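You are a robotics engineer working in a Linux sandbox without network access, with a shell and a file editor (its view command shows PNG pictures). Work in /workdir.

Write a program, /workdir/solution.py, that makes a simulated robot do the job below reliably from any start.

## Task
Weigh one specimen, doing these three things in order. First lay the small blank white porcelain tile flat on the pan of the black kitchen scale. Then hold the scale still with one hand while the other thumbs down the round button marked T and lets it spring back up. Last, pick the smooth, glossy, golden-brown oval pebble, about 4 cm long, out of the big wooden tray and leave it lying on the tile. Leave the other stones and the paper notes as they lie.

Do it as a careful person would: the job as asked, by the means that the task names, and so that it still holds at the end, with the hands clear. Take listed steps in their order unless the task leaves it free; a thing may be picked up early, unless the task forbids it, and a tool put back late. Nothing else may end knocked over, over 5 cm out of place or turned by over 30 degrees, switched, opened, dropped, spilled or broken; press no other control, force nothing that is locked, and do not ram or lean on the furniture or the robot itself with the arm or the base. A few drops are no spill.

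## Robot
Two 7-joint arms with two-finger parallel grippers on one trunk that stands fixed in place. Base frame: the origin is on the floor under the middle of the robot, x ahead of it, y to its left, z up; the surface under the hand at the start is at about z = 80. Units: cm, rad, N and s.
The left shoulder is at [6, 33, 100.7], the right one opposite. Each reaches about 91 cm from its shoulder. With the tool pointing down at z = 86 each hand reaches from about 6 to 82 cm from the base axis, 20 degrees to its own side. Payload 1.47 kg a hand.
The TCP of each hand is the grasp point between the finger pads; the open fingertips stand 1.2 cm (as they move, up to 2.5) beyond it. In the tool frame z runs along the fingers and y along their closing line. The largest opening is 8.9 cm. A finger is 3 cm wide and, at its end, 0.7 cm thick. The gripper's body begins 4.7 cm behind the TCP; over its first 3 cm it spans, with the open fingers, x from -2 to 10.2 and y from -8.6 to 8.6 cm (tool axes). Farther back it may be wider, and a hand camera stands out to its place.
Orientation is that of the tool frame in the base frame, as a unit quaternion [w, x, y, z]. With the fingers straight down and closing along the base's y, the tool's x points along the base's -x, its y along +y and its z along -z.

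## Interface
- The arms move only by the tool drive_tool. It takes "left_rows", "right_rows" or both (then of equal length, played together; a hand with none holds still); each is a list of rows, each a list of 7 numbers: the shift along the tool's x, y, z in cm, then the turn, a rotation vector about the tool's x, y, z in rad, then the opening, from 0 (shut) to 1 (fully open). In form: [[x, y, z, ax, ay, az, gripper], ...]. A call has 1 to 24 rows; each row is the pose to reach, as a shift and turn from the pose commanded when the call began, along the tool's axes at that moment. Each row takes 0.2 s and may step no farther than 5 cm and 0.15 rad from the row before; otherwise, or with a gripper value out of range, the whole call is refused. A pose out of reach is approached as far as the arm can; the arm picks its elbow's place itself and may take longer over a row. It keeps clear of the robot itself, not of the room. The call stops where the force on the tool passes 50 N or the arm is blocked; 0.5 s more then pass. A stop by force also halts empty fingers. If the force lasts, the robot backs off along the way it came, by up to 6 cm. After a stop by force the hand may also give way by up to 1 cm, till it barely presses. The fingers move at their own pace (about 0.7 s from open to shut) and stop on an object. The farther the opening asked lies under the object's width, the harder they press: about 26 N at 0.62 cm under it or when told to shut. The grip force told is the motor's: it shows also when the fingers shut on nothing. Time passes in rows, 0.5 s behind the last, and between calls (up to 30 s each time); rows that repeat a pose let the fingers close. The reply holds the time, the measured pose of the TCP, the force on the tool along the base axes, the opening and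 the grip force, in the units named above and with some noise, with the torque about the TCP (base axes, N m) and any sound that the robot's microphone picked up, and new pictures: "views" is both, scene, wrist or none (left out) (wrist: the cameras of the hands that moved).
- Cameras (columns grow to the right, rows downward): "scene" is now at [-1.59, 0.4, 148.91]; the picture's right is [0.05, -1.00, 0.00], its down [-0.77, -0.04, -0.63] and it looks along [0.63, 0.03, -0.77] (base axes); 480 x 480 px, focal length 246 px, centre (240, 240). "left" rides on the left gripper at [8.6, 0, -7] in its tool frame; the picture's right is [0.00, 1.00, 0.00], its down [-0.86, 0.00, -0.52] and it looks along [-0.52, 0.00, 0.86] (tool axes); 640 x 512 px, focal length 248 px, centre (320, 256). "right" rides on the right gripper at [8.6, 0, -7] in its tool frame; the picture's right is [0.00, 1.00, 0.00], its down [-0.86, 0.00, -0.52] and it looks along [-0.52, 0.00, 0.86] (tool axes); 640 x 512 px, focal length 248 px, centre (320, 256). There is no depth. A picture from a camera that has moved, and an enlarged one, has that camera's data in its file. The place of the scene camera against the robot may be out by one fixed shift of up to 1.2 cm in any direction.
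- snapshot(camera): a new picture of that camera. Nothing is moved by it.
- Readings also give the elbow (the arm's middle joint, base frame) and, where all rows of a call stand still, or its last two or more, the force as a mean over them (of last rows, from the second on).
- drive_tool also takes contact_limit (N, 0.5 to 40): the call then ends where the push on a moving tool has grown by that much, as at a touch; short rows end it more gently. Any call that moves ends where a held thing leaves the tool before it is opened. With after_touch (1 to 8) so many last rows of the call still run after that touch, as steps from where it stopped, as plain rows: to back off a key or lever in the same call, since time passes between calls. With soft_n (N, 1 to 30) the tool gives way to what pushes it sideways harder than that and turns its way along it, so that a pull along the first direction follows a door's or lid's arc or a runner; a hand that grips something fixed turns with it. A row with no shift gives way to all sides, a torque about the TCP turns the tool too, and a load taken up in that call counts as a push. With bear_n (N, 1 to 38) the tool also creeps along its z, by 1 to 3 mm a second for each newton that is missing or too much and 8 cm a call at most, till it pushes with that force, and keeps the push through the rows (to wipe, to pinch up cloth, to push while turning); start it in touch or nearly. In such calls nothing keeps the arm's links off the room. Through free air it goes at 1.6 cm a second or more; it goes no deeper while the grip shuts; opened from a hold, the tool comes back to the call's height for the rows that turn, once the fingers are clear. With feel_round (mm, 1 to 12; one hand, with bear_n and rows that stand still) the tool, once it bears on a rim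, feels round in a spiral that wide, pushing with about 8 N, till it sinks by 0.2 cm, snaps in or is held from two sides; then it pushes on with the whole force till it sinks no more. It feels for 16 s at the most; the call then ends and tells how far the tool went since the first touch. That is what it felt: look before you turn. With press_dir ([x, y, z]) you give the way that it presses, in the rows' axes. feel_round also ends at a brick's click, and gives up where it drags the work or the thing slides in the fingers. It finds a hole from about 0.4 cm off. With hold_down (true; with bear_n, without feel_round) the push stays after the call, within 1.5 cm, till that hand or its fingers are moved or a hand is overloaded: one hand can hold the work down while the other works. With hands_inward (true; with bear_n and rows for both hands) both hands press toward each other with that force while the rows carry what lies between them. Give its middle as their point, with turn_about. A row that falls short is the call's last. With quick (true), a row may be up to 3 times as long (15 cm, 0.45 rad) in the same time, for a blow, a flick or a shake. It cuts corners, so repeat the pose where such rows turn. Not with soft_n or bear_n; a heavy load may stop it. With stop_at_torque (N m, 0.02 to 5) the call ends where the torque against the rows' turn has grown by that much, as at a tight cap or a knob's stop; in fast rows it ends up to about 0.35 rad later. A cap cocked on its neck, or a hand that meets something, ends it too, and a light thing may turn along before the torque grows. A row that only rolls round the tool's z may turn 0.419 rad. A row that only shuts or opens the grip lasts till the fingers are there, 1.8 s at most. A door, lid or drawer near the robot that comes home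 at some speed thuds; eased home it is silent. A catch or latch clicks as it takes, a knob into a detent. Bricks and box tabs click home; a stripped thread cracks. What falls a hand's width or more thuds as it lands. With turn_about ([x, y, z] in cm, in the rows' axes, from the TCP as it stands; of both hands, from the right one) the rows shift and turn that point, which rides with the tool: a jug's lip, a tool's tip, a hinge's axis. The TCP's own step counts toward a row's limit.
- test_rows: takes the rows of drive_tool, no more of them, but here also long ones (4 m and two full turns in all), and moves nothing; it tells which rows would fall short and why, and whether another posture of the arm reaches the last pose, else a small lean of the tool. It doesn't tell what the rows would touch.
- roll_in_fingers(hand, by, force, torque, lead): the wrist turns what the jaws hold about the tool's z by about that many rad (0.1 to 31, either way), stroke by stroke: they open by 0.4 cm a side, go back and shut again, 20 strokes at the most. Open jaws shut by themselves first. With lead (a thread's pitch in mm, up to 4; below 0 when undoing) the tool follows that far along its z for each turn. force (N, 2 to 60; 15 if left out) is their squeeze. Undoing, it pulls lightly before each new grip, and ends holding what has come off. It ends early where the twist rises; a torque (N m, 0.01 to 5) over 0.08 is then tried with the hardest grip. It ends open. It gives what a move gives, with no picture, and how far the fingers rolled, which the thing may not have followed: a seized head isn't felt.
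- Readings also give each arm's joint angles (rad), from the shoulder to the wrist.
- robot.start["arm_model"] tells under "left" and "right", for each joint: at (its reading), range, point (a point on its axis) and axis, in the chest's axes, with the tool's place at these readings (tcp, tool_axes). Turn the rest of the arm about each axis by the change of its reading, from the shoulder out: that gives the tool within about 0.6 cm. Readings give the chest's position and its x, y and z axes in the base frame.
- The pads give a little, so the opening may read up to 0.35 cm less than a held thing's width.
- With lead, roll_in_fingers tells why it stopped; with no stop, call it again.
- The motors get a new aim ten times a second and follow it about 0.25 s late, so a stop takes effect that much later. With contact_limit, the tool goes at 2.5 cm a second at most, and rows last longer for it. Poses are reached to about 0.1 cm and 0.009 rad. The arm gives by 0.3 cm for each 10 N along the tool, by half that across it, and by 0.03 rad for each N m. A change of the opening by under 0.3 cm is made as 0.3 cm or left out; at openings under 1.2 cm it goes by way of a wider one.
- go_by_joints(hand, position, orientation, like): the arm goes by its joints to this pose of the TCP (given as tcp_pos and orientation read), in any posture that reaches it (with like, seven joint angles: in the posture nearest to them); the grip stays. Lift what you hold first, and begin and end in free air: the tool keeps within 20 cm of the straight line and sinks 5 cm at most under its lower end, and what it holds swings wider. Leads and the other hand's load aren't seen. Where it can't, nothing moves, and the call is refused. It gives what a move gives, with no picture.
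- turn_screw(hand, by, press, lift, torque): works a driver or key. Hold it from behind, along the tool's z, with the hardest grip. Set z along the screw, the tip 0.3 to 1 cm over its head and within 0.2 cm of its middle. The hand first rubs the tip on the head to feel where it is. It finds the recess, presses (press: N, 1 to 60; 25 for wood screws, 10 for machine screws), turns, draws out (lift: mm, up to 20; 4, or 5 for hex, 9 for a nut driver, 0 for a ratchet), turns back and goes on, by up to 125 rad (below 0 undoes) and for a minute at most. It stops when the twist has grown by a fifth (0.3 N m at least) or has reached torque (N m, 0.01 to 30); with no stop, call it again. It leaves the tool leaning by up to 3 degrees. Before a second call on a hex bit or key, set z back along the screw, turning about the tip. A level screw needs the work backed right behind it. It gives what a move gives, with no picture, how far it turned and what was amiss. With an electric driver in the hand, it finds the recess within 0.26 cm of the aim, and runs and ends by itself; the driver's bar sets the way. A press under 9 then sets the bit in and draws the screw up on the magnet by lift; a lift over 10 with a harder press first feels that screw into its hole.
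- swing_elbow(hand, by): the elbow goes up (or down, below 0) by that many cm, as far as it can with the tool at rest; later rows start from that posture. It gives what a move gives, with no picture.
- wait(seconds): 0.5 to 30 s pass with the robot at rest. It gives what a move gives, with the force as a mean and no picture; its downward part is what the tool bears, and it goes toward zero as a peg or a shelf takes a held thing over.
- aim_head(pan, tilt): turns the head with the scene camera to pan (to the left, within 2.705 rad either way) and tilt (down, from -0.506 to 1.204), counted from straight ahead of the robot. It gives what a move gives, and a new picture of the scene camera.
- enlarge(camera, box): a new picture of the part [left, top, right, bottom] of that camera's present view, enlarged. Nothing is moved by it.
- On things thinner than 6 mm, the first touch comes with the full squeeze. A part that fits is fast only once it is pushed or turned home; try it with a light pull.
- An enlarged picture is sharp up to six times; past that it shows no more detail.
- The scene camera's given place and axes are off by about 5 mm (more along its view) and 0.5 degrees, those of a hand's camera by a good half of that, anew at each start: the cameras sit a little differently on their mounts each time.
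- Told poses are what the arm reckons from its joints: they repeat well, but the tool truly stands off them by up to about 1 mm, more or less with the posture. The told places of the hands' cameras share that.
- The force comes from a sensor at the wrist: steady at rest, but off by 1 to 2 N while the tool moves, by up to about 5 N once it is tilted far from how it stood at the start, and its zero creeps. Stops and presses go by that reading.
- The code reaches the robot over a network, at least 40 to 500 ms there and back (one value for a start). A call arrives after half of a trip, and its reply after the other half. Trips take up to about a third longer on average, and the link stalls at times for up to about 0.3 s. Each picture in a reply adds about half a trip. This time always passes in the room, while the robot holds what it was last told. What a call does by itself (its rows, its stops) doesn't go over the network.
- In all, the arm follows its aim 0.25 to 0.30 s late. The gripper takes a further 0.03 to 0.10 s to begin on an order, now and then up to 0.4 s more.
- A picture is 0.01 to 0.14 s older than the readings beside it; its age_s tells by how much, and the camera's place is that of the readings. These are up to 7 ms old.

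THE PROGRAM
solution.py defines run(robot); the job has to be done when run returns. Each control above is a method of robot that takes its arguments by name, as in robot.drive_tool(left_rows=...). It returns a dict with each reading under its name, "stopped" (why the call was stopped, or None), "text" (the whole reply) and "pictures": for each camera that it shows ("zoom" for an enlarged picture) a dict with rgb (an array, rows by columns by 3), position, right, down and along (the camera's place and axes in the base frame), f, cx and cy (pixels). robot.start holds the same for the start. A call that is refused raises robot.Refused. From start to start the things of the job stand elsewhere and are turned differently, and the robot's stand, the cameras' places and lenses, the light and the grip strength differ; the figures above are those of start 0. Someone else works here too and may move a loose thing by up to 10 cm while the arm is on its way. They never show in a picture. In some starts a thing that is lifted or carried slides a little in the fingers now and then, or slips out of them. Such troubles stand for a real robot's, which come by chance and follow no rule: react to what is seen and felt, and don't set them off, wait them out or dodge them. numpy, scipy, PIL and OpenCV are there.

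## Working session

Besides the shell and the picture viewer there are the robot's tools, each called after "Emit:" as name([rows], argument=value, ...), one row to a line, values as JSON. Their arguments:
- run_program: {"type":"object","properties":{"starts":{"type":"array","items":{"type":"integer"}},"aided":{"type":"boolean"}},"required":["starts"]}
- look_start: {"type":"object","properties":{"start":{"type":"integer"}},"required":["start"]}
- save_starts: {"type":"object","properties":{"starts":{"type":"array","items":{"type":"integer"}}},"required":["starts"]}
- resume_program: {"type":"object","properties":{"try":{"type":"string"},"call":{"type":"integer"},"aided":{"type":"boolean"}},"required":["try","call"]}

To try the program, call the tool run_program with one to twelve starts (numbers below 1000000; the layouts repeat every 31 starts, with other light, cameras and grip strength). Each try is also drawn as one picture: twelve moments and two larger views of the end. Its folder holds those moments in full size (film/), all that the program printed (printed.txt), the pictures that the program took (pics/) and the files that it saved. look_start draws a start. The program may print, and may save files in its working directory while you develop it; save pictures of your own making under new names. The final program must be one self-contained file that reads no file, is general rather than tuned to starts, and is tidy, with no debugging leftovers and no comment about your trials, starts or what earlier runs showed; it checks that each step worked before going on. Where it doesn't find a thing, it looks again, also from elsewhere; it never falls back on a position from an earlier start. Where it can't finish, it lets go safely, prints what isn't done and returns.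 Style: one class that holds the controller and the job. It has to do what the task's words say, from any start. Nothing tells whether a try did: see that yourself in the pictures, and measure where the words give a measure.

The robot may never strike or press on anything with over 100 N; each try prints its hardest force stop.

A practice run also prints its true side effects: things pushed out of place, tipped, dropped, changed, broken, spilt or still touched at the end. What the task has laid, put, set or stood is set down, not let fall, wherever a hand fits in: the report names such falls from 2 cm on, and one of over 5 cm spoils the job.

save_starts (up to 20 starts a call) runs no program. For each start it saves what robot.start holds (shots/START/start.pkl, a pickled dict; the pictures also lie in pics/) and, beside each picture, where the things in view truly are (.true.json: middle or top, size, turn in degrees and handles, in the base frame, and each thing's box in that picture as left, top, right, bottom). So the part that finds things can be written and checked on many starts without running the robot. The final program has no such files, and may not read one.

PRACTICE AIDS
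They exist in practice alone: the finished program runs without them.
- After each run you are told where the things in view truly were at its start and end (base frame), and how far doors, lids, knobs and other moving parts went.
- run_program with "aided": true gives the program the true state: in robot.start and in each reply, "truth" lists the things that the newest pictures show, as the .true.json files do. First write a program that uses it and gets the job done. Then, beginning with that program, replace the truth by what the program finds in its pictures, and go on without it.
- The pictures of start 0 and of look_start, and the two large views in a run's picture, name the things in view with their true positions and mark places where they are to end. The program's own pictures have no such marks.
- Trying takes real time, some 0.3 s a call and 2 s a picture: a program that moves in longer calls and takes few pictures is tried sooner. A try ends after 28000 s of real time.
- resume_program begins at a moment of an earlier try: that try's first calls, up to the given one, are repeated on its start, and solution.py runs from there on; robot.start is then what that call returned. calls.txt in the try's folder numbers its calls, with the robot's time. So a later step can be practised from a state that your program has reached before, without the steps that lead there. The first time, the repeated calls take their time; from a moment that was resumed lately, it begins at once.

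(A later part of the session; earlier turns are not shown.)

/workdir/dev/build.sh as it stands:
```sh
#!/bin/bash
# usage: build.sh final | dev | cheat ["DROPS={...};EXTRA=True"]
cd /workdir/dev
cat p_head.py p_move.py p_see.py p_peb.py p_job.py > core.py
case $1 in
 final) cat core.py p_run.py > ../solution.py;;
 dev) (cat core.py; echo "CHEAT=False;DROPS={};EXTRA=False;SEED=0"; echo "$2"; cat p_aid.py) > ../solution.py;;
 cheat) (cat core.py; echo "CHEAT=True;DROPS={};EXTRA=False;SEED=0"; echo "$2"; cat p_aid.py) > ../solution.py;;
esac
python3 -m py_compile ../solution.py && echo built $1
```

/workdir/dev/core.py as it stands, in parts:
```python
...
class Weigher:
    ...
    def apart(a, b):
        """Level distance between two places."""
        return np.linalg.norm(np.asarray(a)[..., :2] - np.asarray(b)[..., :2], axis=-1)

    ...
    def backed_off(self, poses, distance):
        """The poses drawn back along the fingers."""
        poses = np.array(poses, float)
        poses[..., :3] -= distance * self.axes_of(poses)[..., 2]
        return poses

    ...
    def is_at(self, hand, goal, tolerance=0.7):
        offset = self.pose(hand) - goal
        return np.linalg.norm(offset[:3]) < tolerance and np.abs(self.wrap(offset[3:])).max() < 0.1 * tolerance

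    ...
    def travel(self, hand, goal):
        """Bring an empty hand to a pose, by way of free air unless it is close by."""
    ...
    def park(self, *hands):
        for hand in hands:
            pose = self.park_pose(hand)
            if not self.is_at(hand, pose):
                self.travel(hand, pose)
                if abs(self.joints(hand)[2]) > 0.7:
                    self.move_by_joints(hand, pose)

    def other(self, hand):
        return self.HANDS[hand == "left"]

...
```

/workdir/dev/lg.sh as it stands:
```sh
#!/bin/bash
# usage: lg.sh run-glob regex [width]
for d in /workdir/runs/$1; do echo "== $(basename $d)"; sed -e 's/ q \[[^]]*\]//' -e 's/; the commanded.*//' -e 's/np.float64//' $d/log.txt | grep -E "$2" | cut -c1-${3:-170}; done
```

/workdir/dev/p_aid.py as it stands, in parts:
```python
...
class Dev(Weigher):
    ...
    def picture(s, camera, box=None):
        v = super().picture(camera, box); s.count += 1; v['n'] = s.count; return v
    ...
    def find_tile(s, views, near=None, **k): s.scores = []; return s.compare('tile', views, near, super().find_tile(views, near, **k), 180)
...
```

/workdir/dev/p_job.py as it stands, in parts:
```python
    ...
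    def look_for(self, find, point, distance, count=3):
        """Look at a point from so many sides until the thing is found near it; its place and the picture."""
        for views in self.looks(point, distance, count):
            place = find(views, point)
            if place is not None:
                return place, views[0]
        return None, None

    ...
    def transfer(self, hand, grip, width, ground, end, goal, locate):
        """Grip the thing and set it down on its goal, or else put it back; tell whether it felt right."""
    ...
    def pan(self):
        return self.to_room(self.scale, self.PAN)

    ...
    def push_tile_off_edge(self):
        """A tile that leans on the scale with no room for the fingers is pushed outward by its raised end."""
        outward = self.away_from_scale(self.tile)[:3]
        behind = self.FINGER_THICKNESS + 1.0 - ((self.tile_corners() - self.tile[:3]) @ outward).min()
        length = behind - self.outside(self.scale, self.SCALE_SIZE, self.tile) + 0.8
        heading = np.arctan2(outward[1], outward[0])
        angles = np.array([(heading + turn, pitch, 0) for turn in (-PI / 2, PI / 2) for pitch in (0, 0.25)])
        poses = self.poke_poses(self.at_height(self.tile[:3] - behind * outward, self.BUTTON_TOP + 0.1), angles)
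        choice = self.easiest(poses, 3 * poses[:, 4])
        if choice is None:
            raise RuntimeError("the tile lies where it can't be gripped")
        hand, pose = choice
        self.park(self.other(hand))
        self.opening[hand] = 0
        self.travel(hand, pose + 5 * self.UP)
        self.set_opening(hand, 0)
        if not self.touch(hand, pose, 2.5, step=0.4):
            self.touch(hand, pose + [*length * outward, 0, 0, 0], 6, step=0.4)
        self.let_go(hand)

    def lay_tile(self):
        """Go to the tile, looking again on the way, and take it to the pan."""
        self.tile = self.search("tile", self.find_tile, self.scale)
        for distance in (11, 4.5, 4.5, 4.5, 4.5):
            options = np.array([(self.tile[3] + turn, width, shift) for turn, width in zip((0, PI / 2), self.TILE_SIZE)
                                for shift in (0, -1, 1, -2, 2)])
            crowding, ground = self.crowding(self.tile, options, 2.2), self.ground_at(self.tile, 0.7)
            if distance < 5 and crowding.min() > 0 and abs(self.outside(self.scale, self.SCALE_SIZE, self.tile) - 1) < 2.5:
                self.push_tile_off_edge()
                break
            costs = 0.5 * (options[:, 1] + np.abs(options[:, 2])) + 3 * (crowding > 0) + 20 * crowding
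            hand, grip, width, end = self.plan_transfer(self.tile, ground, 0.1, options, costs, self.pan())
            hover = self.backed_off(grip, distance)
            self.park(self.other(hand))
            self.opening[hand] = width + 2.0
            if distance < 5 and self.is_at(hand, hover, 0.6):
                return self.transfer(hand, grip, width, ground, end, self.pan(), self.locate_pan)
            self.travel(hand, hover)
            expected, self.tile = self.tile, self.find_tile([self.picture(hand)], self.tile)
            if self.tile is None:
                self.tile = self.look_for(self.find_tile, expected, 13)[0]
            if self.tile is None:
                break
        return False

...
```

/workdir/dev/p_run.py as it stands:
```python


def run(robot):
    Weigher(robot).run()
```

View /workdir/runs/010_start11/film.png

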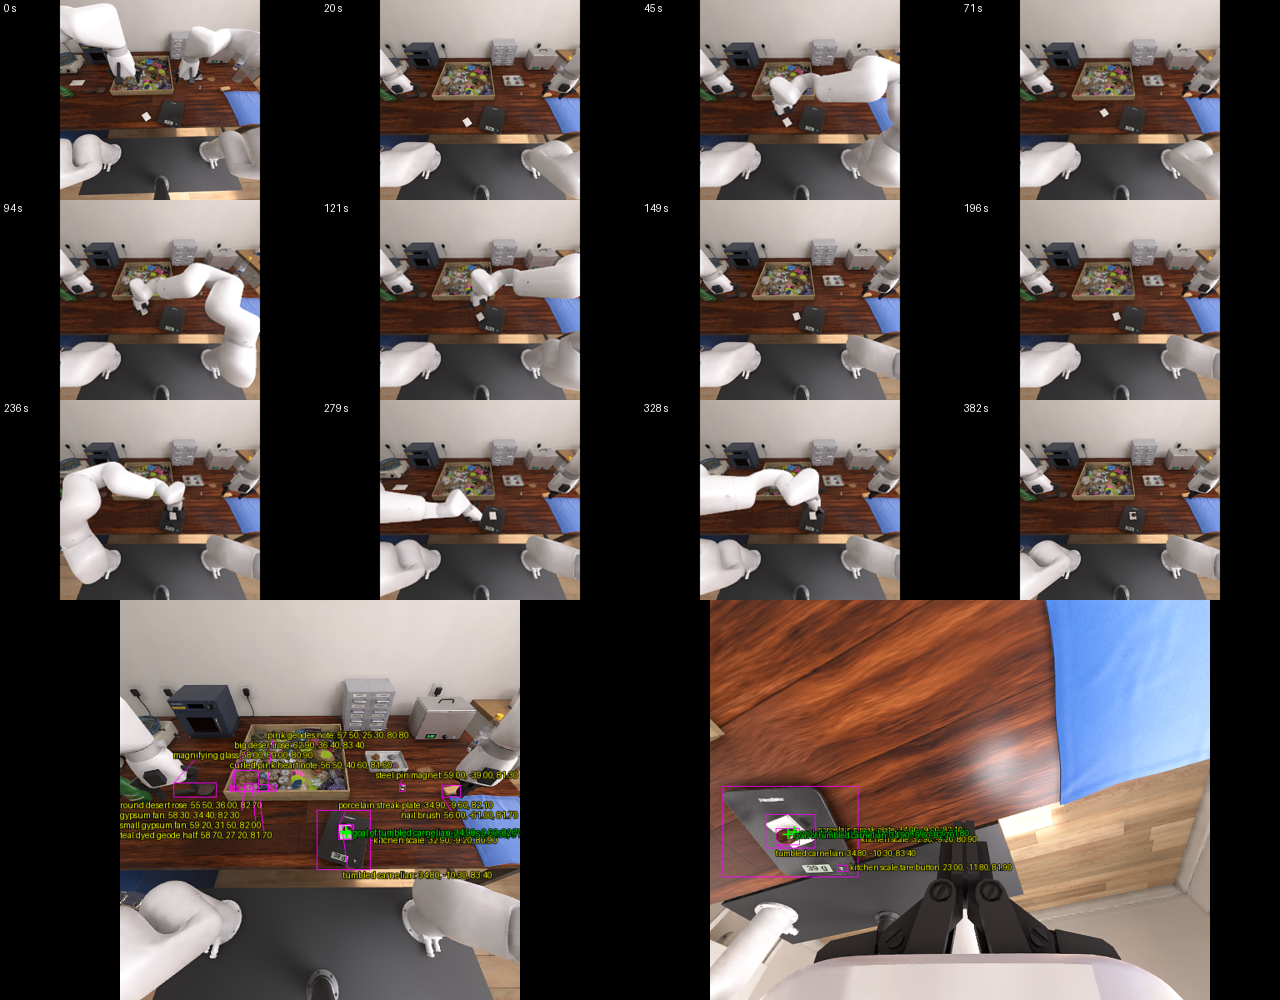

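```bash
cd /workdir; dev/lg.sh 010_start11 "." 175 | sed -n '18,42p'; echo ...; dev/lg.sh 010_start11 "." 175 | awk '/lay_tile 138.8/,/lay_tile 187.7/' | grep -v ">> plan"
```

```text
<< plan_transfer ('right', array([30.6 , 10.  , 82.38,  0.6 ,  0.  ,  0.  ]), (5.0), array([34.71, -9.43, 84.18,  0.26,  0.  ,  0.  ]))
   . drive r 44.9 [30.49, 10.08, 93.15] F [-0.2, -0.1, 0.1] w 6.99 
SEE tile [('right', 10)] got [30.5  10.65 80.3   0.6 ] err [0.   0.25 0.   0.5 ] score 1.89 tilt 0
crowding [0. 0. 0. 0. 0. 0. 0. 0. 0. 0.]
>> plan_transfer 44.9 
<< plan_transfer ('right', array([30.5 , 10.65, 82.38,  0.6 ,  0.  ,  0.  ]), (5.0), array([34.71, -9.43, 84.18,  0.26,  0.  ,  0.  ]))
   . drive r 48.6 [30.54, 10.5, 86.86] F [0.0, -0.3, 0.5] w 6.99 
SEE tile [('right', 11)] got [30.5  10.65 80.3   0.6 ] err [0.   0.25 0.   0.5 ] score 1.95 tilt 0
crowding [0. 0. 0. 0. 0. 0. 0. 0. 0. 0.]
>> plan_transfer 48.6 
<< plan_transfer ('right', array([30.5 , 10.65, 82.38,  0.6 ,  0.  ,  0.  ]), (5.0), array([34.71, -9.43, 84.18,  0.26,  0.  ,  0.  ]))
>> close_on 48.6 
   . drive r 54.2 [30.49, 10.74, 82.41] F [0.0, 0.3, 0.2] w 6.99 
   . drive r 56.4 [30.48, 10.73, 82.47] F [-0.3, 0.8, 2.2] w 3.2 
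   . drive r 58.5 [30.49, 10.73, 82.39] F [0.2, 0.2, 0.3] w 6.99 
<< close_on False
>> put_down 58.5 
   . drive r 60.7 [30.49, 10.74, 88.45] F [0.1, 0.1, 0.0] w 6.99 
<< lay_tile False
>> check 60.7 (0,)
   . drive r 63.5 [29.37, -9.9, 100.41] F [0.0, -0.2, -0.1] w 8.88 
SEE scale [('right', 12)] got [33.12 -8.88 81.8   4.4 ] err [ 0.23  0.32 -0.    0.02] score 3.26 tilt 0
SEE tile [('right', 12)] got None err None score 0.67 tilt 0
DONE 0
>> lay_tile 63.5 
...
>> lay_tile 138.8 
   . drive r 146.0 [37.97, -45.06, 102.89] F [-0.1, -0.1, 0.0] w 8.88 
>> move_by_joints 146.0 
   . go_by r 148.6 [38.0, -44.98, 102.96] F [0.2, 0.0, 0.3] w 8.88 
<< move_by_joints True
SEE tile [('scene', 24), ('scene', 25), ('scene', 26)] got [35.65  2.65 80.3   0.34] err [ 0.25 -0.55  0.   -0.5 ] score 2.06 tilt 0
crowding [0.18 0.31 0.05 0.44 0.   0.21 0.1  0.35 0.02 0.44]
<< plan_transfer ('left', array([34.98,  4.54, 82.11, -1.23,  0.  ,  0.  ]), (6.5), array([34.45, -7.6 , 83.91,  4.97,  0.  ,  0.  ]))
   . drive l 157.0 [35.12, 4.42, 93.27] F [0.0, 0.0, 0.1] w 8.49 
SEE tile [('left', 27)] got [35.3   3.3  80.3   0.34] err [-0.1  0.1  0.  -0.5] score 2.16 tilt 0
crowding [0.09 0.22 0.01 0.36 0.   0.11 0.03 0.23 0.   0.37]
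<< plan_transfer ('left', array([37.19,  3.97, 82.38,  0.34,  0.  ,  0.  ]), (5.0), array([ 36.9 , -10.05,  84.18,   6.02,   0.  ,   0.  ]))
   . drive l 163.2 [37.21, 4.05, 86.9] F [0.3, -0.1, -0.1] w 6.99 
SEE tile [('left', 28)] got [35.15  3.3  80.3   0.34] err [-0.25  0.1   0.   -0.5 ] score 1.98 tilt 0
crowding [0.1  0.23 0.01 0.37 0.   0.12 0.04 0.24 0.   0.37]
<< plan_transfer ('left', array([34.48,  5.19, 82.11, -1.23,  0.  ,  0.  ]), (6.5), array([34.45, -7.6 , 83.91,  4.97,  0.  ,  0.  ]))
   . drive l 169.9 [34.52, 5.2, 86.61] F [-0.1, 0.0, 0.3] w 8.49 
SEE tile [('left', 29)] got [35.3   3.3  80.3   0.34] err [-0.1  0.1  0.  -0.5] score 2.13 tilt 0
crowding [0.09 0.22 0.01 0.36 0.   0.11 0.03 0.23 0.   0.37]
<< plan_transfer ('left', array([37.19,  3.97, 82.38,  0.34,  0.  ,  0.  ]), (5.0), array([ 36.9 , -10.05,  84.18,   6.02,   0.  ,   0.  ]))
   . drive l 176.7 [37.14, 4.0, 86.87] F [-0.2, -0.1, -0.1] w 6.99 
SEE tile [('left', 30)] got [35.15  3.3  80.3   0.34] err [-0.25  0.1   0.   -0.5 ] score 1.97 tilt 0
crowding [0.1  0.23 0.01 0.37 0.   0.12 0.04 0.24 0.   0.37]
<< plan_transfer ('left', array([34.48,  5.19, 82.11, -1.23,  0.  ,  0.  ]), (6.5), array([34.45, -7.6 , 83.91,  4.97,  0.  ,  0.  ]))
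   . drive l 183.3 [34.43, 5.12, 86.59] F [0.2, -0.2, -0.1] w 8.49 
SEE tile [('left', 31)] got [35.4   3.3  80.3   0.34] err [ 0.   0.1  0.  -0.5] score 2.12 tilt 0
<< lay_tile False
>> check 183.3 (0,)
   . drive l 187.7 [32.39, -5.34, 100.51] F [0.0, -0.4, 0.0] w 8.88 
SEE scale [('left', 32)] got [32.75 -9.12 81.8   4.4 ] err [-0.15  0.07 -0.    0.02] score 3.31 tilt 0
SEE tile [('left', 32)] got [35.35  3.27 80.3   0.34] err [-0.05  0.07  0.   -0.5 ] score 2.11 tilt 0
DONE 0
>> lay_tile 187.7 
```

```bash
cd /workdir; python3 - <<'E'
def sub(p, old, new):
    s=open(p).read(); assert s.count(old)==1,(p,old,s.count(old)); open(p,'w').write(s.replace(old,new))
J='dev/p_job.py'
sub(J,'''            hover = self.backed_off(grip, distance)
            self.park(self.other(hand))
            self.opening[hand] = width + 2.0
            if distance < 5 and self.is_at(hand, hover, 0.6):
                return self.transfer(hand, grip, width, ground, end, self.pan(), self.locate_pan)
            self.travel(hand, hover)
            expected, self.tile = self.tile, self.find_tile([self.picture(hand)], self.tile)
            if self.tile is None:
                self.tile = self.look_for(self.find_tile, expected, 13)[0]
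            if self.tile is None:
                break
''','''            self.park(self.other(hand))
            self.opening[hand] = width + 2.0
            arrived = self.travel(hand, self.backed_off(grip, distance))
            expected, seen = self.tile, self.find_tile([self.picture(hand)], self.tile)
            self.tile = self.look_for(self.find_tile, expected, 13)[0] if seen is None else seen
            if self.tile is None:
                break
            confirmed = seen is not None and self.apart(seen, expected) < 0.7 and abs(np.sin(seen[3] - expected[3])) < 0.15
            if distance < 5 and arrived and confirmed:
                grip[:2] += (seen - expected)[:2] / 2
                return self.transfer(hand, grip, width, ground, end, self.pan(), self.locate_pan)
''')
E
dev/build.sh dev "DROPS={'tile':['scale','any'],'pebble':['tray','scale']};SEED=1"
```

```text
built dev
```

Emit:
run_program(starts=[13,14,15,32,38], aided=true)

```text
start 13: the program ran to its end; ended at 331 s after 146 calls; force stops 0; side effects: none; picture: runs/011_start13/film.png
truly, at the start (base frame, cm): porcelain streak plate middle [31.1, 18.3, 80.3], turned -118.0 degrees; kitchen scale pan top [36.8, -11.5, 81.8], turned 108.0 degrees; kitchen scale middle [38.5, -11.0, 80.9], turned 108.0 degrees; kitchen scale tare button middle [45.0, -3.2, 81.9], slid to -0.0 (shut 0.0, open 0.2); tumbled carnelian middle [72.3, 3.1, 82.0], turned -90.0 degrees; red agate geode middle [61.5, 10.5, 81.9], turned -90.0 degrees; dark blue dyed geode half middle [61.1, 19.9, 81.7], turned -90.0 degrees; narrow geode half middle [62.6, 13.2, 81.7], turned -90.0 degrees; peach stilbite on basalt middle [61.8, 3.2, 82.0], turned -90.0 degrees; pink geodes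 note middle [62.5, 20.3, 80.8], its own corners [[59.6, 22.6, 80.8], [60.4, 17.7, 80.8], [64.7, 17.7, 80.8], [65.5, 22.6, 80.8]], 100% lying open; green stilbite note middle [61.2, 3.4, 80.8], its own corners [[59.0, 6.4, 80.8], [58.9, 0.6, 80.8], [64.1, 1.7, 80.8], [63.8, 5.5, 80.8]], 100% lying open; teal dyed geode half middle [63.7, 22.2, 81.7], turned -90.0 degrees; small grey geode half middle [65.4, 16.9, 81.6], turned -90.0 degrees; wide pink geode half middle [67.2, 13.1, 82.2], turned -90.0 degrees; round desert rose middle [60.5, 31.0, 82.7], turned -90.0 degrees; blue agate slice middle [66.4, 6.5, 81.1], turned -90.0 degrees
truly, at the end (base frame, cm): porcelain streak plate middle [36.8, -11.5, 82.1], turned -150.0 degrees; kitchen scale pan top [36.8, -11.5, 81.8], turned 108.0 degrees; kitchen scale middle [38.5, -11.0, 80.9], turned 108.0 degrees; kitchen scale tare button middle [45.0, -3.2, 81.9], slid to -0.0 (shut 0.0, open 0.2); tumbled carnelian middle [36.9, -11.5, 83.5], turned -126.0 degrees; curled pink heart note middle [61.5, 35.6, 81.6], its own corners [[59.4, 36.2, 83.6], [59.4, 33.7, 80.8], [64.0, 34.4, 80.8], [64.0, 36.3, 82.8]], 62% lying open; round desert rose middle [60.5, 31.0, 82.7], turned -90.0 degrees; steel pin magnet middle [64.0, -44.0, 81.3], turned -90.0 degrees; magnifying glass middle [63.0, 55.0, 80.9], turned -82.0 degrees; gypsum fan middle [63.3, 29.5, 82.3], turned -90.0 degrees; nail brush middle [61.0, -66.0, 81.7], turned -80.0 degrees; small gypsum fan middle [64.2, 26.5, 82.0], turned -90.0 degrees; big desert rose middle [67.9, 31.5, 83.4], turned -90.0 degrees; dark blue dyed geode half middle [61.1, 19.9, 81.7], turned -90.0 degrees; teal dyed geode half middle [63.7, 22.2, 81.7], turned -90.0 degrees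; trigger spray bottle middle [58.0, 78.0, 91.2], turned -90.0 degrees
truly, parts that move: kitchen scale tare button slides from 0 (shut) to 2 (open) mm: -0 at the start, -0 to 2 on the way, -0 at the end; spray bottle trigger turns from 0 (shut) to 20 (open) degrees: -0 at the start, -0 to -0 on the way, -0 at the end
Done: the pebble lies on the tile, on the tared scale.

start 14: the program ran to its end; ended at 355 s after 181 calls; force stops 0; side effects: bismuth bar was pushed out of place; picture: runs/011_start14/film.png
truly, at the start (base frame, cm): porcelain streak plate middle [33.6, 25.2, 80.3], turned 14.0 degrees; kitchen scale pan top [44.2, -19.7, 81.8], turned -103.0 degrees; kitchen scale middle [42.4, -19.3, 80.9], turned -103.0 degrees; kitchen scale tare button middle [32.8, -22.8, 81.9], slid to -0.0 (shut 0.0, open 0.2); tumbled carnelian middle [72.3, 8.1, 82.0], turned -90.0 degrees; big amethyst cluster middle [61.2, -7.3, 82.9], turned -90.0 degrees; pale amethyst middle [65.9, -9.1, 82.9], turned -90.0 degrees; peach stilbite on basalt middle [61.8, 8.2, 82.0], turned -90.0 degrees; red agate geode middle [61.5, 15.5, 81.9], turned -90.0 degrees; green stilbite note middle [61.2, 8.4, 80.8], its own corners [[59.0, 11.4, 80.8], [58.9, 5.6, 80.8], [64.1, 6.6, 80.8], [63.8, 10.5, 80.8]], 100% lying open; steel pin magnet middle [64.0, -39.0, 81.3], turned -90.0 degrees; bismuth crystal middle [62.2, 0.6, 81.6], turned -90.0 degrees; green bismuth note middle [62.4, 2.0, 80.8], its own corners [[60.1, 4.3, 80.9], [59.6, 0.1, 80.8], [64.8, -0.7, 80.8], [64.6, 4.7, 80.8]], 100% lying open; narrow geode half middle [62.6, 18.2, 81.7], turned -90.0 degrees; long dark amethyst middle [65.5, -4.1, 82.4], turned -90.0 degrees; dark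 blue dyed geode half middle [61.1, 24.9, 81.7], turned -90.0 degrees
truly, at the end (base frame, cm): porcelain streak plate middle [44.8, -19.0, 82.1], turned -30.0 degrees; kitchen scale pan top [44.2, -19.7, 81.8], turned -103.0 degrees; kitchen scale middle [42.4, -19.3, 80.9], turned -103.0 degrees; kitchen scale tare button middle [32.8, -22.8, 81.9], slid to -0.0 (shut 0.0, open 0.2); tumbled carnelian middle [44.7, -19.0, 83.5], turned -35.0 degrees; round desert rose middle [60.5, 36.0, 82.7], turned -90.0 degrees; curled pink heart note middle [61.5, 40.6, 81.6], its own corners [[59.4, 41.1, 83.6], [59.4, 38.7, 80.8], [64.0, 39.4, 80.8], [64.0, 41.2, 82.8]], 62% lying open; gypsum fan middle [63.3, 34.4, 82.3], turned -90.0 degrees; nail brush middle [61.0, -61.0, 81.7], turned -80.0 degrees; magnifying glass middle [63.0, 60.0, 80.9], turned -82.0 degrees; small gypsum fan middle [64.2, 31.5, 82.0], turned -90.0 degrees; dark blue dyed geode half middle [61.1, 24.9, 81.7], turned -90.0 degrees; teal dyed geode half middle [63.7, 27.2, 81.7], turned -90.0 degrees; big desert rose middle [67.9, 36.4, 83.4], turned -90.0 degrees; microfibre cloth middle [43.0, -75.1, 80.3], its own corners [[26.5, -58.1, 80.3], [26.3, -90.5, 80.4], [58.6, -91.3, 80.3], [58.8, -59.0, 80.5]], 100% lying open; pink geodes note middle [62.5, 25.3, 80.8], its own corners [[59.6, 27.6, 80.8], [60.4, 22.7, 80.8], [64.7, 22.7, 80.8], [65.5, 27.6, 80.8]], 100% lying open
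truly, parts that move: kitchen scale tare button slides from 0 (shut) to 2 (open) mm: -0 at the start, -0 to 2 on the way, -0 at the end
Done: the pebble lies on the tile, on the tared scale.

start 15: the program ran to its end; ended at 747 s after 399 calls; force stops 0; side effects: none; picture: runs/011_start15/film.png
truly, at the start (base frame, cm): porcelain streak plate middle [47.7, 17.4, 80.3], turned 85.0 degrees; kitchen scale pan top [40.3, -27.5, 81.8], turned -78.0 degrees; kitchen scale middle [38.5, -27.9, 80.9], turned -78.0 degrees; kitchen scale tare button middle [31.3, -35.1, 81.9], slid to -0.0 (shut 0.0, open 0.2); tumbled carnelian middle [72.3, 8.1, 82.0], turned -90.0 degrees; peach stilbite on basalt middle [61.8, 8.2, 82.0], turned -90.0 degrees; green stilbite note middle [61.2, 8.4, 80.8], its own corners [[59.0, 11.4, 80.8], [58.9, 5.6, 80.8], [64.1, 6.6, 80.8], [63.8, 10.5, 80.8]], 100% lying open; red agate geode middle [61.5, 15.5, 81.9], turned -90.0 degrees; bismuth crystal middle [62.2, 0.6, 81.6], turned -90.0 degrees; green bismuth note middle [62.4, 2.0, 80.8], its own corners [[60.1, 4.3, 80.9], [59.6, 0.1, 80.8], [64.8, -0.7, 80.8], [64.6, 4.7, 80.8]], 100% lying open; narrow geode half middle [62.6, 18.2, 81.7], turned -90.0 degrees; big amethyst cluster middle [61.2, -7.3, 82.9], turned -90.0 degrees; alabaster slab middle [65.9, 2.0, 81.4], turned -90.0 degrees; blue agate slice middle [66.4, 11.5, 81.1], turned -90.0 degrees; long dark amethyst middle [65.5, -4.1, 82.4], turned -90.0 degrees; wide pink geode half middle [67.2, 18.1, 82.2], turned -90.0 degrees
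truly, at the end (base frame, cm): porcelain streak plate middle [40.3, -27.4, 82.1], turned 45.0 degrees; kitchen scale pan top [40.3, -27.5, 81.8], turned -78.0 degrees; kitchen scale middle [38.5, -27.9, 80.9], turned -78.0 degrees; kitchen scale tare button middle [31.3, -35.1, 81.9], slid to -0.0 (shut 0.0, open 0.2); tumbled carnelian middle [60.3, -1.1, 82.3], turned -136.0 degrees; round desert rose middle [60.5, 36.0, 82.7], turned -90.0 degrees; curled pink heart note middle [61.5, 40.6, 81.6], its own corners [[59.4, 41.1, 83.6], [59.4, 38.7, 80.8], [64.0, 39.4, 80.8], [64.0, 41.2, 82.8]], 62% lying open; gypsum fan middle [63.3, 34.4, 82.3], turned -90.0 degrees; nail brush middle [61.0, -61.0, 81.7], turned -80.0 degrees; magnifying glass middle [63.0, 60.0, 80.9], turned -82.0 degrees; small gypsum fan middle [64.2, 31.5, 82.0], turned -90.0 degrees; dark blue dyed geode half middle [61.1, 24.9, 81.7], turned -90.0 degrees; teal dyed geode half middle [63.7, 27.2, 81.7], turned -90.0 degrees; big desert rose middle [67.9, 36.4, 83.4], turned -90.0 degrees; microfibre cloth middle [43.0, -75.1, 80.3], its own corners [[26.5, -58.1, 80.3], [26.3, -90.5, 80.4], [58.6, -91.3, 80.3], [58.8, -59.0, 80.5]], 100% lying open; pink geodes note middle [62.5, 25.3, 80.8], its own corners [[59.6, 27.6, 80.8], [60.4, 22.7, 80.8], [64.7, 22.7, 80.8], [65.5, 27.6, 80.8]], 100% lying open
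truly, parts that move: kitchen scale tare button slides from 0 (shut) to 2 (open) mm: -0 at the start, -0 to 2 on the way, -0 at the end
Stopped: too many tries. Not done: lay the pebble on the tile.

start 32: the program ran to its end; ended at 326 s after 169 calls; force stops 0; side effects: carnelian on the floor; picture: runs/011_start32/film.png
truly, at the start (base frame, cm): porcelain streak plate middle [48.4, 33.3, 80.3], turned 173.0 degrees; kitchen scale pan top [39.9, -21.4, 81.8], turned 96.0 degrees; kitchen scale middle [41.7, -21.2, 80.9], turned 96.0 degrees; kitchen scale tare button middle [49.7, -14.8, 81.9], slid to -0.0 (shut 0.0, open 0.2); tumbled carnelian middle [72.3, 3.1, 82.0], turned -90.0 degrees; big amethyst cluster middle [61.2, -12.3, 82.9], turned -90.0 degrees; pale amethyst middle [65.9, -14.1, 82.9], turned -90.0 degrees; dark blue dyed geode half middle [61.1, 19.9, 81.7], turned -90.0 degrees; red agate geode middle [61.5, 10.5, 81.9], turned -90.0 degrees; narrow geode half middle [62.6, 13.2, 81.7], turned -90.0 degrees; long dark amethyst middle [65.5, -9.1, 82.4], turned -90.0 degrees; pink geodes note middle [62.5, 20.3, 80.8], its own corners [[59.6, 22.6, 80.8], [60.4, 17.7, 80.8], [64.7, 17.7, 80.8], [65.5, 22.6, 80.8]], 100% lying open; peach stilbite on basalt middle [61.8, 3.2, 82.0], turned -90.0 degrees; teal dyed geode half middle [63.7, 22.2, 81.7], turned -90.0 degrees; round desert rose middle [60.5, 31.0, 82.7], turned -90.0 degrees; small grey geode half middle [65.4, 16.9, 81.6], turned -90.0 degrees
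truly, at the end (base frame, cm): porcelain streak plate middle [40.2, -21.3, 82.1], turned 120.0 degrees; kitchen scale pan top [39.9, -21.4, 81.8], turned 96.0 degrees; kitchen scale middle [41.7, -21.2, 80.9], turned 96.0 degrees; kitchen scale tare button middle [49.7, -14.8, 81.9], slid to -0.0 (shut 0.0, open 0.2); curled pink heart note middle [61.5, 35.6, 81.6], its own corners [[59.4, 36.1, 83.6], [59.4, 33.7, 80.8], [64.0, 34.4, 80.8], [64.0, 36.2, 82.8]], 62% lying open; round desert rose middle [60.5, 31.0, 82.7], turned -90.0 degrees; magnifying glass middle [63.0, 55.0, 80.9], turned -82.0 degrees; gypsum fan middle [63.3, 29.4, 82.3], turned -90.0 degrees; nail brush middle [61.0, -66.0, 81.7], turned -80.0 degrees; small gypsum fan middle [64.2, 26.5, 82.0], turned -90.0 degrees; big desert rose middle [67.9, 31.4, 83.4], turned -90.0 degrees; dark blue dyed geode half middle [61.1, 19.9, 81.7], turned -90.0 degrees; teal dyed geode half middle [63.7, 22.2, 81.7], turned -90.0 degrees; trigger spray bottle middle [58.0, 78.0, 91.2], turned -90.0 degrees; spray bottle trigger middle [58.0, 81.1, 98.0], turned to -0.0 degrees (shut 0.0, open 20.0); pink geodes note middle [62.5, 20.3, 80.8], its own corners [[59.6, 22.6, 80.8], [60.4, 17.7, 80.8], [64.7, 17.7, 80.8], [65.5, 22.6, 80.8]], 100% lying open
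truly, parts that move: kitchen scale tare button slides from 0 (shut) to 2 (open) mm: -0 at the start, -0 to 2 on the way, -0 at the end; spray bottle trigger turns from 0 (shut) to 20 (open) degrees: -0 at the start, -0 to -0 on the way, -0 at the end
Stopped: the pebble can't be found. Not done: lay the pebble on the tile.

start 38: the program ran to its end; ended at 374 s after 149 calls; force stops 0; side effects: alabaster was pushed out of place; picture: runs/011_start38/film.png
truly, at the start (base frame, cm): porcelain streak plate middle [30.1, 27.1, 80.3], turned 9.0 degrees; kitchen scale pan top [34.0, -6.8, 81.8], turned 165.0 degrees; kitchen scale middle [34.5, -5.1, 80.9], turned 165.0 degrees; kitchen scale tare button middle [31.3, 4.6, 81.9], slid to -0.0 (shut 0.0, open 0.2); tumbled carnelian middle [67.3, 13.1, 82.0], turned -90.0 degrees; big amethyst cluster middle [56.2, -2.3, 82.9], turned -90.0 degrees; pale amethyst middle [60.9, -4.1, 82.9], turned -90.0 degrees; long dark amethyst middle [60.5, 0.9, 82.4], turned -90.0 degrees; bismuth crystal middle [57.2, 5.6, 81.6], turned -90.0 degrees; grey and purple jasper middle [66.9, -2.9, 82.2], turned -90.0 degrees; green bismuth note middle [57.4, 7.0, 80.8], its own corners [[55.1, 9.3, 80.9], [54.6, 5.1, 80.8], [59.8, 4.3, 80.8], [59.6, 9.7, 80.8]], 100% lying open; alabaster slab middle [60.9, 7.0, 81.4], turned -90.0 degrees; white magnesite slab middle [63.3, 7.5, 81.5], turned -90.0 degrees; green magnesite note middle [62.3, 8.1, 80.8], its own corners [[59.3, 10.3, 80.9], [60.0, 5.6, 80.8], [64.0, 4.8, 80.8], [64.9, 10.7, 80.8]], 100% lying open; long pink dolomite middle [66.8, 4.3, 81.6], turned -90.0 degrees; pink jasper note middle [70.4, -2.8, 80.8], its own corners [[68.0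, -0.1, 80.8], [69.0, -6.4, 80.8], [72.9, -4.8, 80.8], [73.5, -1.2, 80.8]], 100% lying open
truly, at the end (base frame, cm): porcelain streak plate middle [34.1, -6.8, 82.1], turned -15.0 degrees; kitchen scale pan top [34.0, -6.9, 81.8], turned 165.0 degrees; kitchen scale middle [34.5, -5.1, 80.9], turned 165.0 degrees; kitchen scale tare button middle [31.3, 4.6, 81.9], slid to -0.0 (shut 0.0, open 0.2); tumbled carnelian middle [33.8, -6.7, 83.5], turned -142.0 degrees; round desert rose middle [55.5, 41.0, 82.7], turned -90.0 degrees; curled pink heart note middle [56.5, 45.6, 81.6], its own corners [[54.4, 46.1, 83.6], [54.4, 43.7, 80.8], [59.0, 44.4, 80.8], [59.0, 46.2, 82.8]], 62% lying open; nail brush middle [56.0, -56.0, 81.7], turned -80.0 degrees; gypsum fan middle [58.4, 39.4, 82.3], turned -90.0 degrees; small gypsum fan middle [59.3, 36.5, 82.0], turned -90.0 degrees; dark blue dyed geode half middle [56.1, 29.9, 81.7], turned -90.0 degrees; teal dyed geode half middle [58.7, 32.2, 81.7], turned -90.0 degrees; steel pin magnet middle [59.0, -34.0, 81.3], turned -90.0 degrees; big desert rose middle [62.9, 41.4, 83.4], turned -90.0 degrees; pink geodes note middle [57.5, 30.3, 80.8], its own corners [[54.6, 32.6, 80.8], [55.4, 27.7, 80.8], [59.7, 27.7, 80.8], [60.5, 32.6, 80.8]], 100% lying open; microfibre cloth middle [38.0, -70.1, 80.3], its own corners [[21.5, -53.1, 80.3], [21.3, -85.5, 80.4], [53.6, -86.3, 80.3], [53.8, -54.0, 80.5]], 100% lying open
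truly, parts that move: kitchen scale tare button slides from 0 (shut) to 2 (open) mm: -0 at the start, -0 to 2 on the way, -0 at the end
Done: the pebble lies on the tile, on the tared scale.
```

```bash
cd /workdir; dev/lg.sh '011_start{14,38,32}' "xx" >/dev/null 2>&1; for s in 14 38 32 15; do dev/lg.sh 011_start$s "DROP|SEE fallen|SEE pebble|>> lay_p|<< close_on|<< lift|<< set_down|held thing|<< plan_tr|crowding" 165 | awk '/== |lay_pebble/{p=1} /== /{print;p=0} p' | head -48; done
```

```text
== 011_start14
>> lay_pebble 203.5 
SEE pebble [('scene', 40), ('scene', 41), ('scene', 42), ('scene', 43), ('scene', 44)] got [72.28  8.45 81.95  1.31] err [ -0.02   0.35  -0.05 -15.  ] score 1.71 til
SEE pebble [('left', 45)] got [72.4   8.06 81.95  1.57] err [ 0.1  -0.04 -0.05  0.  ] score 1.74 tilt 0
crowding [0.   0.   0.03 0.03 0.01 0.02 0.02 0.   0.   0.   0.   0.  ]
<< plan_transfer ('left', array([72.47,  8.06, 83.68,  0.  ,  0.15,  0.  ]), (3.8), array([ 44.32, -19.8 ,  85.28,   5.5 ,   0.15,   0.  ]))
SEE pebble [('left', 46)] got [72.36  8.06 81.95  1.83] err [ 0.06 -0.04 -0.05 15.  ] score 1.67 tilt 0
<< close_on True
<< lift True
DROP tray [62.16 -0.24 90.38 -0.24  0.15 -0.  ]
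<< set_down False
SEE pebble [('right', 47)] got None err None score 1.04 tilt 31
>> lay_pebble 245.1 
SEE fallen 48 None err None true [61.2   2.4  82.4  -0.59] [0.08, 0.09, 0.06, 0.05, 0.03, 0.05] head [-1.15  0.5   0.  ]
SEE pebble [('scene', 48), ('scene', 49), ('scene', 50), ('scene', 51), ('scene', 52)] got None err None score 0.91 tilt 31
SEE pebble [('left', 53)] got [61.09  2.21 81.95  2.09] err [ -0.11  -0.19  -0.45 -26.  ] score 1.55 tilt 31
SEE pebble [('left', 54)] got [60.94  2.34 81.95  2.36] err [ -0.26  -0.06  -0.45 -11.  ] score 1.5 tilt 31
crowding [0.51 0.59 0.56 0.49 0.38 0.3  0.28 0.27 0.26 0.31 0.38 0.41]
<< plan_transfer ('left', array([60.94,  2.34, 83.56,  5.5 ,  0.  ,  0.  ]), (3.0), array([ 44.27, -19.38,  85.16,   5.24,   0.  ,   0.  ]))
SEE pebble [('left', 55)] got [60.81  2.48 81.95  2.09] err [ -0.39   0.08  -0.45 -26.  ] score 1.44 tilt 31
<< close_on False
SEE pebble [('right', 56)] got None err None score 1.03 tilt 31
>> lay_pebble 275.4 
SEE fallen 57 None err None true [61.2   2.4  82.4  -0.59] [0.01, 0.01, 0.0, 0.0, 0.0, 0.0] head [-1.15  0.5   0.  ]
SEE pebble [('scene', 57), ('scene', 58), ('scene', 59), ('scene', 60), ('scene', 61)] got None err None score 0.92 tilt 31
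SEE pebble [('left', 62)] got [61.09  2.15 81.95  2.09] err [ -0.11  -0.25  -0.45 -26.  ] score 1.56 tilt 31
SEE pebble [('left', 63)] got [60.95  2.28 81.95  2.36] err [ -0.25  -0.12  -0.45 -11.  ] score 1.5 tilt 31
crowding [0.53 0.61 0.59 0.51 0.39 0.29 0.27 0.26 0.25 0.31 0.37 0.42]
<< plan_transfer ('left', array([60.95,  2.28, 83.54,  6.02,  0.  ,  0.  ]), (3.218695387886216), array([ 44.25, -19.4 ,  85.14,   5.5 ,   0.  ,   0.  ]))
SEE pebble [('left', 64)] got [60.77  2.12 81.95  0.79] err [-0.43 -0.28 -0.45 79.  ] score 1.38 tilt 31
<< close_on True
<< lift True
DROP scale [ 44.71 -13.42  86.34  -0.7   -0.    -0.  ]
<< set_down False
SEE pebble [('left', 65)] got [ 45.51 -14.85  82.95   2.36] err [ -0.19  -0.25   0.05 -10.  ] score 1.59 tilt 0
>> lay_pebble 315.4 
SEE pebble [('left', 66)] got [ 45.61 -14.8   82.95   2.36] err [ -0.09  -0.2    0.05 -10.  ] score 1.6 tilt 0
crowding [0.01 0.   0.   0.01 0.03 0.04 0.05 0.06 0.06 0.05 0.04 0.02]
<< plan_transfer ('left', array([ 45.61, -14.8 ,  84.56,   5.5 ,   0.  ,   0.  ]), (3.0), array([ 44.27, -19.75,  85.16,   5.5 ,   0.  ,   0.  ]))
SEE pebble [('left', 67)] got [ 45.63 -14.84  82.95   2.36] err [ -0.07  -0.24   0.05 -10.  ] score 1.62 tilt 0
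<< close_on True
<< lift True
<< set_down True
SEE pebble [('left', 69)] got [ 44.54 -19.08  83.55   2.62] err [-0.16 -0.08  0.05  5.  ] score 1.69 tilt 0
== 011_start38
>> lay_pebble 212.9 
SEE pebble [('scene', 32), ('scene', 33), ('scene', 34), ('scene', 35), ('scene', 36)] got [66.92 13.58 81.95  1.31] err [ -0.38   0.48  -0.05 -15.  ] score 1.8 tilt
SEE pebble [('left', 37)] got [67.21 13.25 81.95  1.57] err [-0.09  0.15 -0.05  0.  ] score 1.71 tilt 0
crowding [0.   0.   0.04 0.04 0.01 0.03 0.02 0.   0.   0.   0.   0.  ]
<< plan_transfer ('left', array([67.21, 13.25, 83.48,  0.  ,  0.  ,  0.  ]), (3.8), array([33.98, -6.72, 85.08,  5.5 ,  0.  ,  0.  ]))
SEE pebble [('left', 38)] got [67.23 13.15 81.95  2.09] err [-0.07  0.05 -0.05 30.  ] score 1.65 tilt 0
<< close_on True
<< lift True
DROP tray [59.48  9.52 90.18 -0.13  0.01  0.  ]
<< set_down False
SEE pebble [('left', 39)] got None err None score 1.08 tilt 84
>> lay_pebble 261.6 
SEE fallen 40 None err None true [57.8  11.6  82.3  -2.84] [0.02, 0.02, 0.02, 0.02, 0.02, 0.02] head [0.65 0.35 0.  ]
SEE pebble [('scene', 40), ('scene', 41), ('scene', 42), ('scene', 43), ('scene', 44)] got [58.12 12.08 81.95  0.52] err [ 0.32  0.48 -0.35 13.  ] score 1.21 tilt 84
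SEE pebble [('left', 45)] got None err None score 1.22 tilt 84
SEE pebble [('left', 46)] got None err None score 1.23 tilt 84
SEE pebble [('left', 47)] got [57.65 11.43 81.95  0.26] err [-0.15 -0.17 -0.35 -2.  ] score 1.25 tilt 84
crowding [0.19 0.26 0.34 0.4  0.41 0.46 0.47 0.47 0.41 0.34 0.27 0.23]
<< plan_transfer ('left', array([57.65, 11.43, 83.48,  1.83,  0.  ,  0.  ]), (3.8), array([33.98, -6.65, 85.08,  1.31,  0.  ,  0.  ]))
SEE pebble [('left', 48)] got [57.69 11.21 81.95  0.26] err [-0.11 -0.39 -0.35 -2.  ] score 1.25 tilt 84
<< close_on True
<< lift True
DROP scale [37.67 -6.37 86.28  1.41  0.    0.  ]
<< set_down False
SEE pebble [('left', 49)] got [36.17  0.29 82.95  0.52] err [-0.23  0.09  0.05 -7.  ] score 1.62 tilt 0
>> lay_pebble 322.4 
SEE pebble [('left', 50)] got [36.23  0.42 82.95  0.52] err [-0.17  0.22  0.05 -7.  ] score 1.57 tilt 0
crowding [0. 0. 0. 0. 0. 0. 0. 0. 0. 0. 0. 0.]
<< plan_transfer ('left', array([36.23,  0.42, 84.56,  0.52,  0.  ,  0.  ]), (3.0), array([33.85, -6.62, 85.16,  0.52,  0.  ,  0.  ]))
SEE pebble [('left', 51)] got [36.42  0.59 82.95  0.79] err [0.02 0.39 0.05 8.  ] score 1.52 tilt 0
<< close_on True
<< lift True
<< set_down True
SEE pebble [('left', 53)] got [33.72 -6.4  83.55  0.79] err [-0.08  0.3   0.05  7.  ] score 1.73 tilt 0
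== 011_start32
>> lay_pebble 163.4 
SEE pebble [('scene', 32), ('scene', 33), ('scene', 34), ('scene', 35), ('scene', 36)] got [72.34  3.26 81.95  1.05] err [  0.04   0.16  -0.05 -30.  ] score 1.62 til
SEE pebble [('left', 37)] got [72.47  3.22 81.95  1.57] err [ 0.17  0.12 -0.05  0.  ] score 1.69 tilt 0
crowding [0.   0.   0.03 0.03 0.   0.01 0.01 0.   0.   0.   0.   0.  ]
<< plan_transfer ('left', array([72.58,  3.22, 83.82,  0.  ,  0.3 ,  0.  ]), (3.8), array([ 40.56, -21.18,  85.42,   5.5 ,   0.3 ,   0.  ]))
SEE pebble [('left', 38)] got [72.4   3.31 81.95  1.57] err [ 0.1   0.21 -0.05  0.  ] score 1.63 tilt 0
<< close_on True
<< lift True
DROP tray [65.83 -0.92 90.52 -0.13  0.3   0.  ]
<< set_down False
SEE pebble [('right', 39)] got None err None score 1.19 tilt 128
>> lay_pebble 201.5 
SEE fallen 40 None err None true [66.2   2.7  82.4  -3.04] [0.1, 0.05, 0.05, 0.05, 0.06, 0.05] head [0.65 0.9  0.  ]
SEE pebble [('scene', 40), ('scene', 41), ('scene', 42), ('scene', 43), ('scene', 44)] got None err None score 0.99 tilt 128
SEE pebble [('left', 45)] got [66.16  2.67 81.95  0.52] err [-0.04 -0.03 -0.45 24.  ] score 1.32 tilt 128
SEE pebble [('left', 46)] got [66.28  2.79 81.95  0.26] err [ 0.08  0.09 -0.45  9.  ] score 1.54 tilt 128
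crowding [0.28 0.28 0.33 0.47 0.47 0.45 0.39 0.36 0.35 0.3  0.23 0.24]
<< plan_transfer ('left', array([66.46,  2.12, 83.48, -1.31,  0.  ,  0.  ]), (3.8), array([ 40.4 , -21.72,  85.08,   4.71,   0.  ,   0.  ]))
SEE pebble [('left', 47)] got [66.24  2.95 81.95  2.62] err [  0.04   0.25  -0.45 -36.  ] score 1.64 tilt 128
<< close_on False
SEE pebble [('right', 48)] got None err None score 1.18 tilt 116
>> lay_pebble 233.0 
SEE fallen 49 None err None true [65.8  2.1 82.1 -2.9] [0.11, 0.07, 0.06, 0.06, 0.05, 0.07] head [0.65 0.9  0.  ]
SEE pebble [('scene', 49), ('scene', 50), ('scene', 51), ('scene', 52), ('scene', 53)] got None err None score 1.2 tilt 116
SEE pebble [('left', 54)] got None err None score 1.08 tilt 116
SEE pebble [('right', 55)] got [66.09  2.46 81.95  0.26] err [ 0.29  0.36 -0.15  1.  ] score 1.62 tilt 116
SEE pebble [('right', 56)] got None err None score 1.21 tilt 116
SEE pebble [('right', 57)] got [66.21  2.05 81.95  0.26] err [ 0.41 -0.05 -0.15  1.  ] score 1.5 tilt 116
crowding [0.14 0.15 0.28 0.42 0.48 0.51 0.57 0.56 0.48 0.42 0.33 0.21]
<< plan_transfer ('left', array([66.39,  1.37, 83.48, -1.31,  0.  ,  0.  ]), (3.8), array([ 40.4 , -21.68,  85.08,   4.71,   0.  ,   0.  ]))
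SEE pebble [('left', 58)] got [65.83  2.14 81.95  0.26] err [ 0.03  0.04 -0.15  1.  ] score 1.61 tilt 116
<< close_on True
<< lift True
DROP scale [ 40.4  -17.68  86.88  -1.57   0.     0.  ]
<< set_down False
SEE pebble [('left', 59)] got None err None score 1.07 tilt 130
>> lay_pebble 290.2 
SEE fallen 60 None err None true [  5.7  150.6    1.4    0.21] [0.14, 0.1, 0.12, 0.06, 0.08, 0.07] head [0.65 0.9  0.  ]
SEE pebble [('scene', 60), ('scene', 61), ('scene', 62), ('scene', 63), ('scene', 64)] got None err None score 0.91 tilt 2
SEE pebble [('left', 65)] got None err None score 0.74 tilt 0
SEE pebble [('right', 66)] got None err None score 0.81 tilt 0
SEE pebble [('left', 67)] got None err None score 1.01 tilt 0
== 011_start15
>> lay_pebble 226.3 
SEE pebble [('scene', 41), ('scene', 42), ('scene', 43), ('scene', 44), ('scene', 45)] got [71.86  7.91 81.95  1.31] err [ -0.44  -0.19  -0.05 -15.  ] score 1.7 tilt
SEE pebble [('left', 46)] got [72.55  8.36 81.95  1.57] err [ 0.25  0.26 -0.05  0.  ] score 1.68 tilt 0
crowding [0.   0.   0.04 0.03 0.01 0.02 0.02 0.   0.   0.   0.   0.  ]
<< plan_transfer ('left', array([72.62,  8.36, 83.68,  0.  ,  0.15,  0.  ]), (3.8), array([ 40.3 , -27.55,  85.28,   5.5 ,   0.15,   0.  ]))
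SEE pebble [('left', 47)] got [72.51  8.46 81.95  1.83] err [ 0.21  0.36 -0.05 15.  ] score 1.62 tilt 0
<< close_on True
<< lift True
DROP tray [60.94 -2.62 90.38 -0.24  0.15 -0.  ]
<< set_down False
SEE pebble [('right', 48)] got None err None score 1.04 tilt 48
>> lay_pebble 267.6 
SEE fallen 49 None err None true [60.3  -1.1  82.3  -2.37] [0.24, 0.24, 0.22, 0.17, 0.17, 0.16] head [0.5 0.4 0. ]
SEE pebble [('scene', 49), ('scene', 50), ('scene', 51), ('scene', 52), ('scene', 53)] got None err None score 0.83 tilt 48
SEE pebble [('left', 54)] got None err None score 1.0 tilt 48
SEE pebble [('left', 55)] got [60.34 -0.83 81.95  0.52] err [  0.04   0.27  -0.35 -14.  ] score 1.38 tilt 48
SEE pebble [('left', 56)] got [60.29 -0.81 81.95  0.52] err [ -0.01   0.29  -0.35 -14.  ] score 1.49 tilt 48
crowding [0.78 0.67 0.6  0.53 0.59 0.6  0.64 0.67 0.73 0.82 0.89 0.9 ]
<< plan_transfer ('left', array([60.35, -0.82, 83.72, -0.26,  0.15,  0.  ]), (3.4234485537247377), array([ 40.42, -27.27,  85.32,   5.5 ,   0.15,   0.  ]))
SEE pebble [('left', 57)] got [60.19 -0.68 81.95  0.52] err [ -0.11   0.42  -0.35 -14.  ] score 1.45 tilt 48
<< close_on False
SEE pebble [('right', 59)] got None err None score 1.05 tilt 48
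>> lay_pebble 306.1 
SEE fallen 60 [ 20.74 -43.3   81.15   1.31] err [-39.56 -42.2   -1.15] true [60.3  -1.1  82.3  -2.37] [0.36, 0.32, 0.26, 0.2, 0.22, 0.16] head [0.5 0.4 0. ]
crowding [0. 0. 0. 0. 0. 0. 0. 0. 0. 0. 0. 0.]
<< plan_transfer ('left', array([ 20.82, -43.02,  83.17,   4.45,   0.45,   0.  ]), (3.0), array([ 40.4 , -27.09,  85.57,   4.97,   0.45,   0.  ]))
<< close_on False
SEE pebble [('right', 63)] got None err None score 1.05 tilt 48
>> lay_pebble 343.8 
SEE fallen 64 None err None true [60.3  -1.1  82.3  -2.37] [0.36, 0.32, 0.24, 0.24, 0.22, 0.19] head [0.5 0.4 0. ]
SEE pebble [('scene', 64), ('scene', 65), ('scene', 66), ('scene', 67), ('scene', 68)] got None err None score 0.82 tilt 48
SEE pebble [('left', 69)] got None err None score 1.01 tilt 48
SEE pebble [('left', 70)] got [60.34 -0.86 81.95  0.52] err [  0.04   0.24  -0.35 -14.  ] score 1.41 tilt 48
SEE pebble [('left', 71)] got [60.32 -0.74 81.95  0.52] err [  0.02   0.36  -0.35 -14.  ] score 1.47 tilt 48
crowding [0.78 0.67 0.59 0.53 0.56 0.58 0.63 0.66 0.73 0.82 0.89 0.9 ]
<< plan_transfer ('left', array([59.68, -0.74, 83.74,  0.  ,  0.15,  0.  ]), (3.2186953878862163), array([ 39.8 , -26.93,  85.34,   5.76,   0.15,   0.  ]))
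SEE pebble [('left', 72)] got [60.15 -0.74 81.95  0.52] err [ -0.15   0.36  -0.35 -14.  ] score 1.46 tilt 48
<< close_on False
SEE pebble [('right', 73)] got None err None score 1.05 tilt 48
>> lay_pebble 376.2 
SEE fallen 74 None err None true [60.3  -1.1  82.3  -2.37] [0.34, 0.29, 0.22, 0.27, 0.16, 0.19] head [0.5 0.4 0. ]
SEE pebble [('scene', 74), ('scene', 75), ('scene', 76), ('scene', 77), ('scene', 78)] got None err None score 0.82 tilt 48
SEE pebble [('left', 79)] got None err None score 0.99 tilt 48
SEE pebble [('left', 80)] got [60.34 -0.93 81.95  0.52] err [  0.04   0.17  -0.35 -14.  ] score 1.34 tilt 48
SEE pebble [('left', 81)] got [60.29 -0.8  81.95  0.52] err [ -0.01   0.3   -0.35 -14.  ] score 1.44 tilt 48
crowding [0.78 0.67 0.59 0.52 0.56 0.56 0.6  0.64 0.71 0.8  0.89 0.91]
<< plan_transfer ('right', array([60.29, -0.8 , 83.56,  0.26,  0.  ,  0.  ]), (3.0601324974102555), array([ 40.38, -27.23,  85.16,   0.  ,   0.  ,   0.  ]))
```

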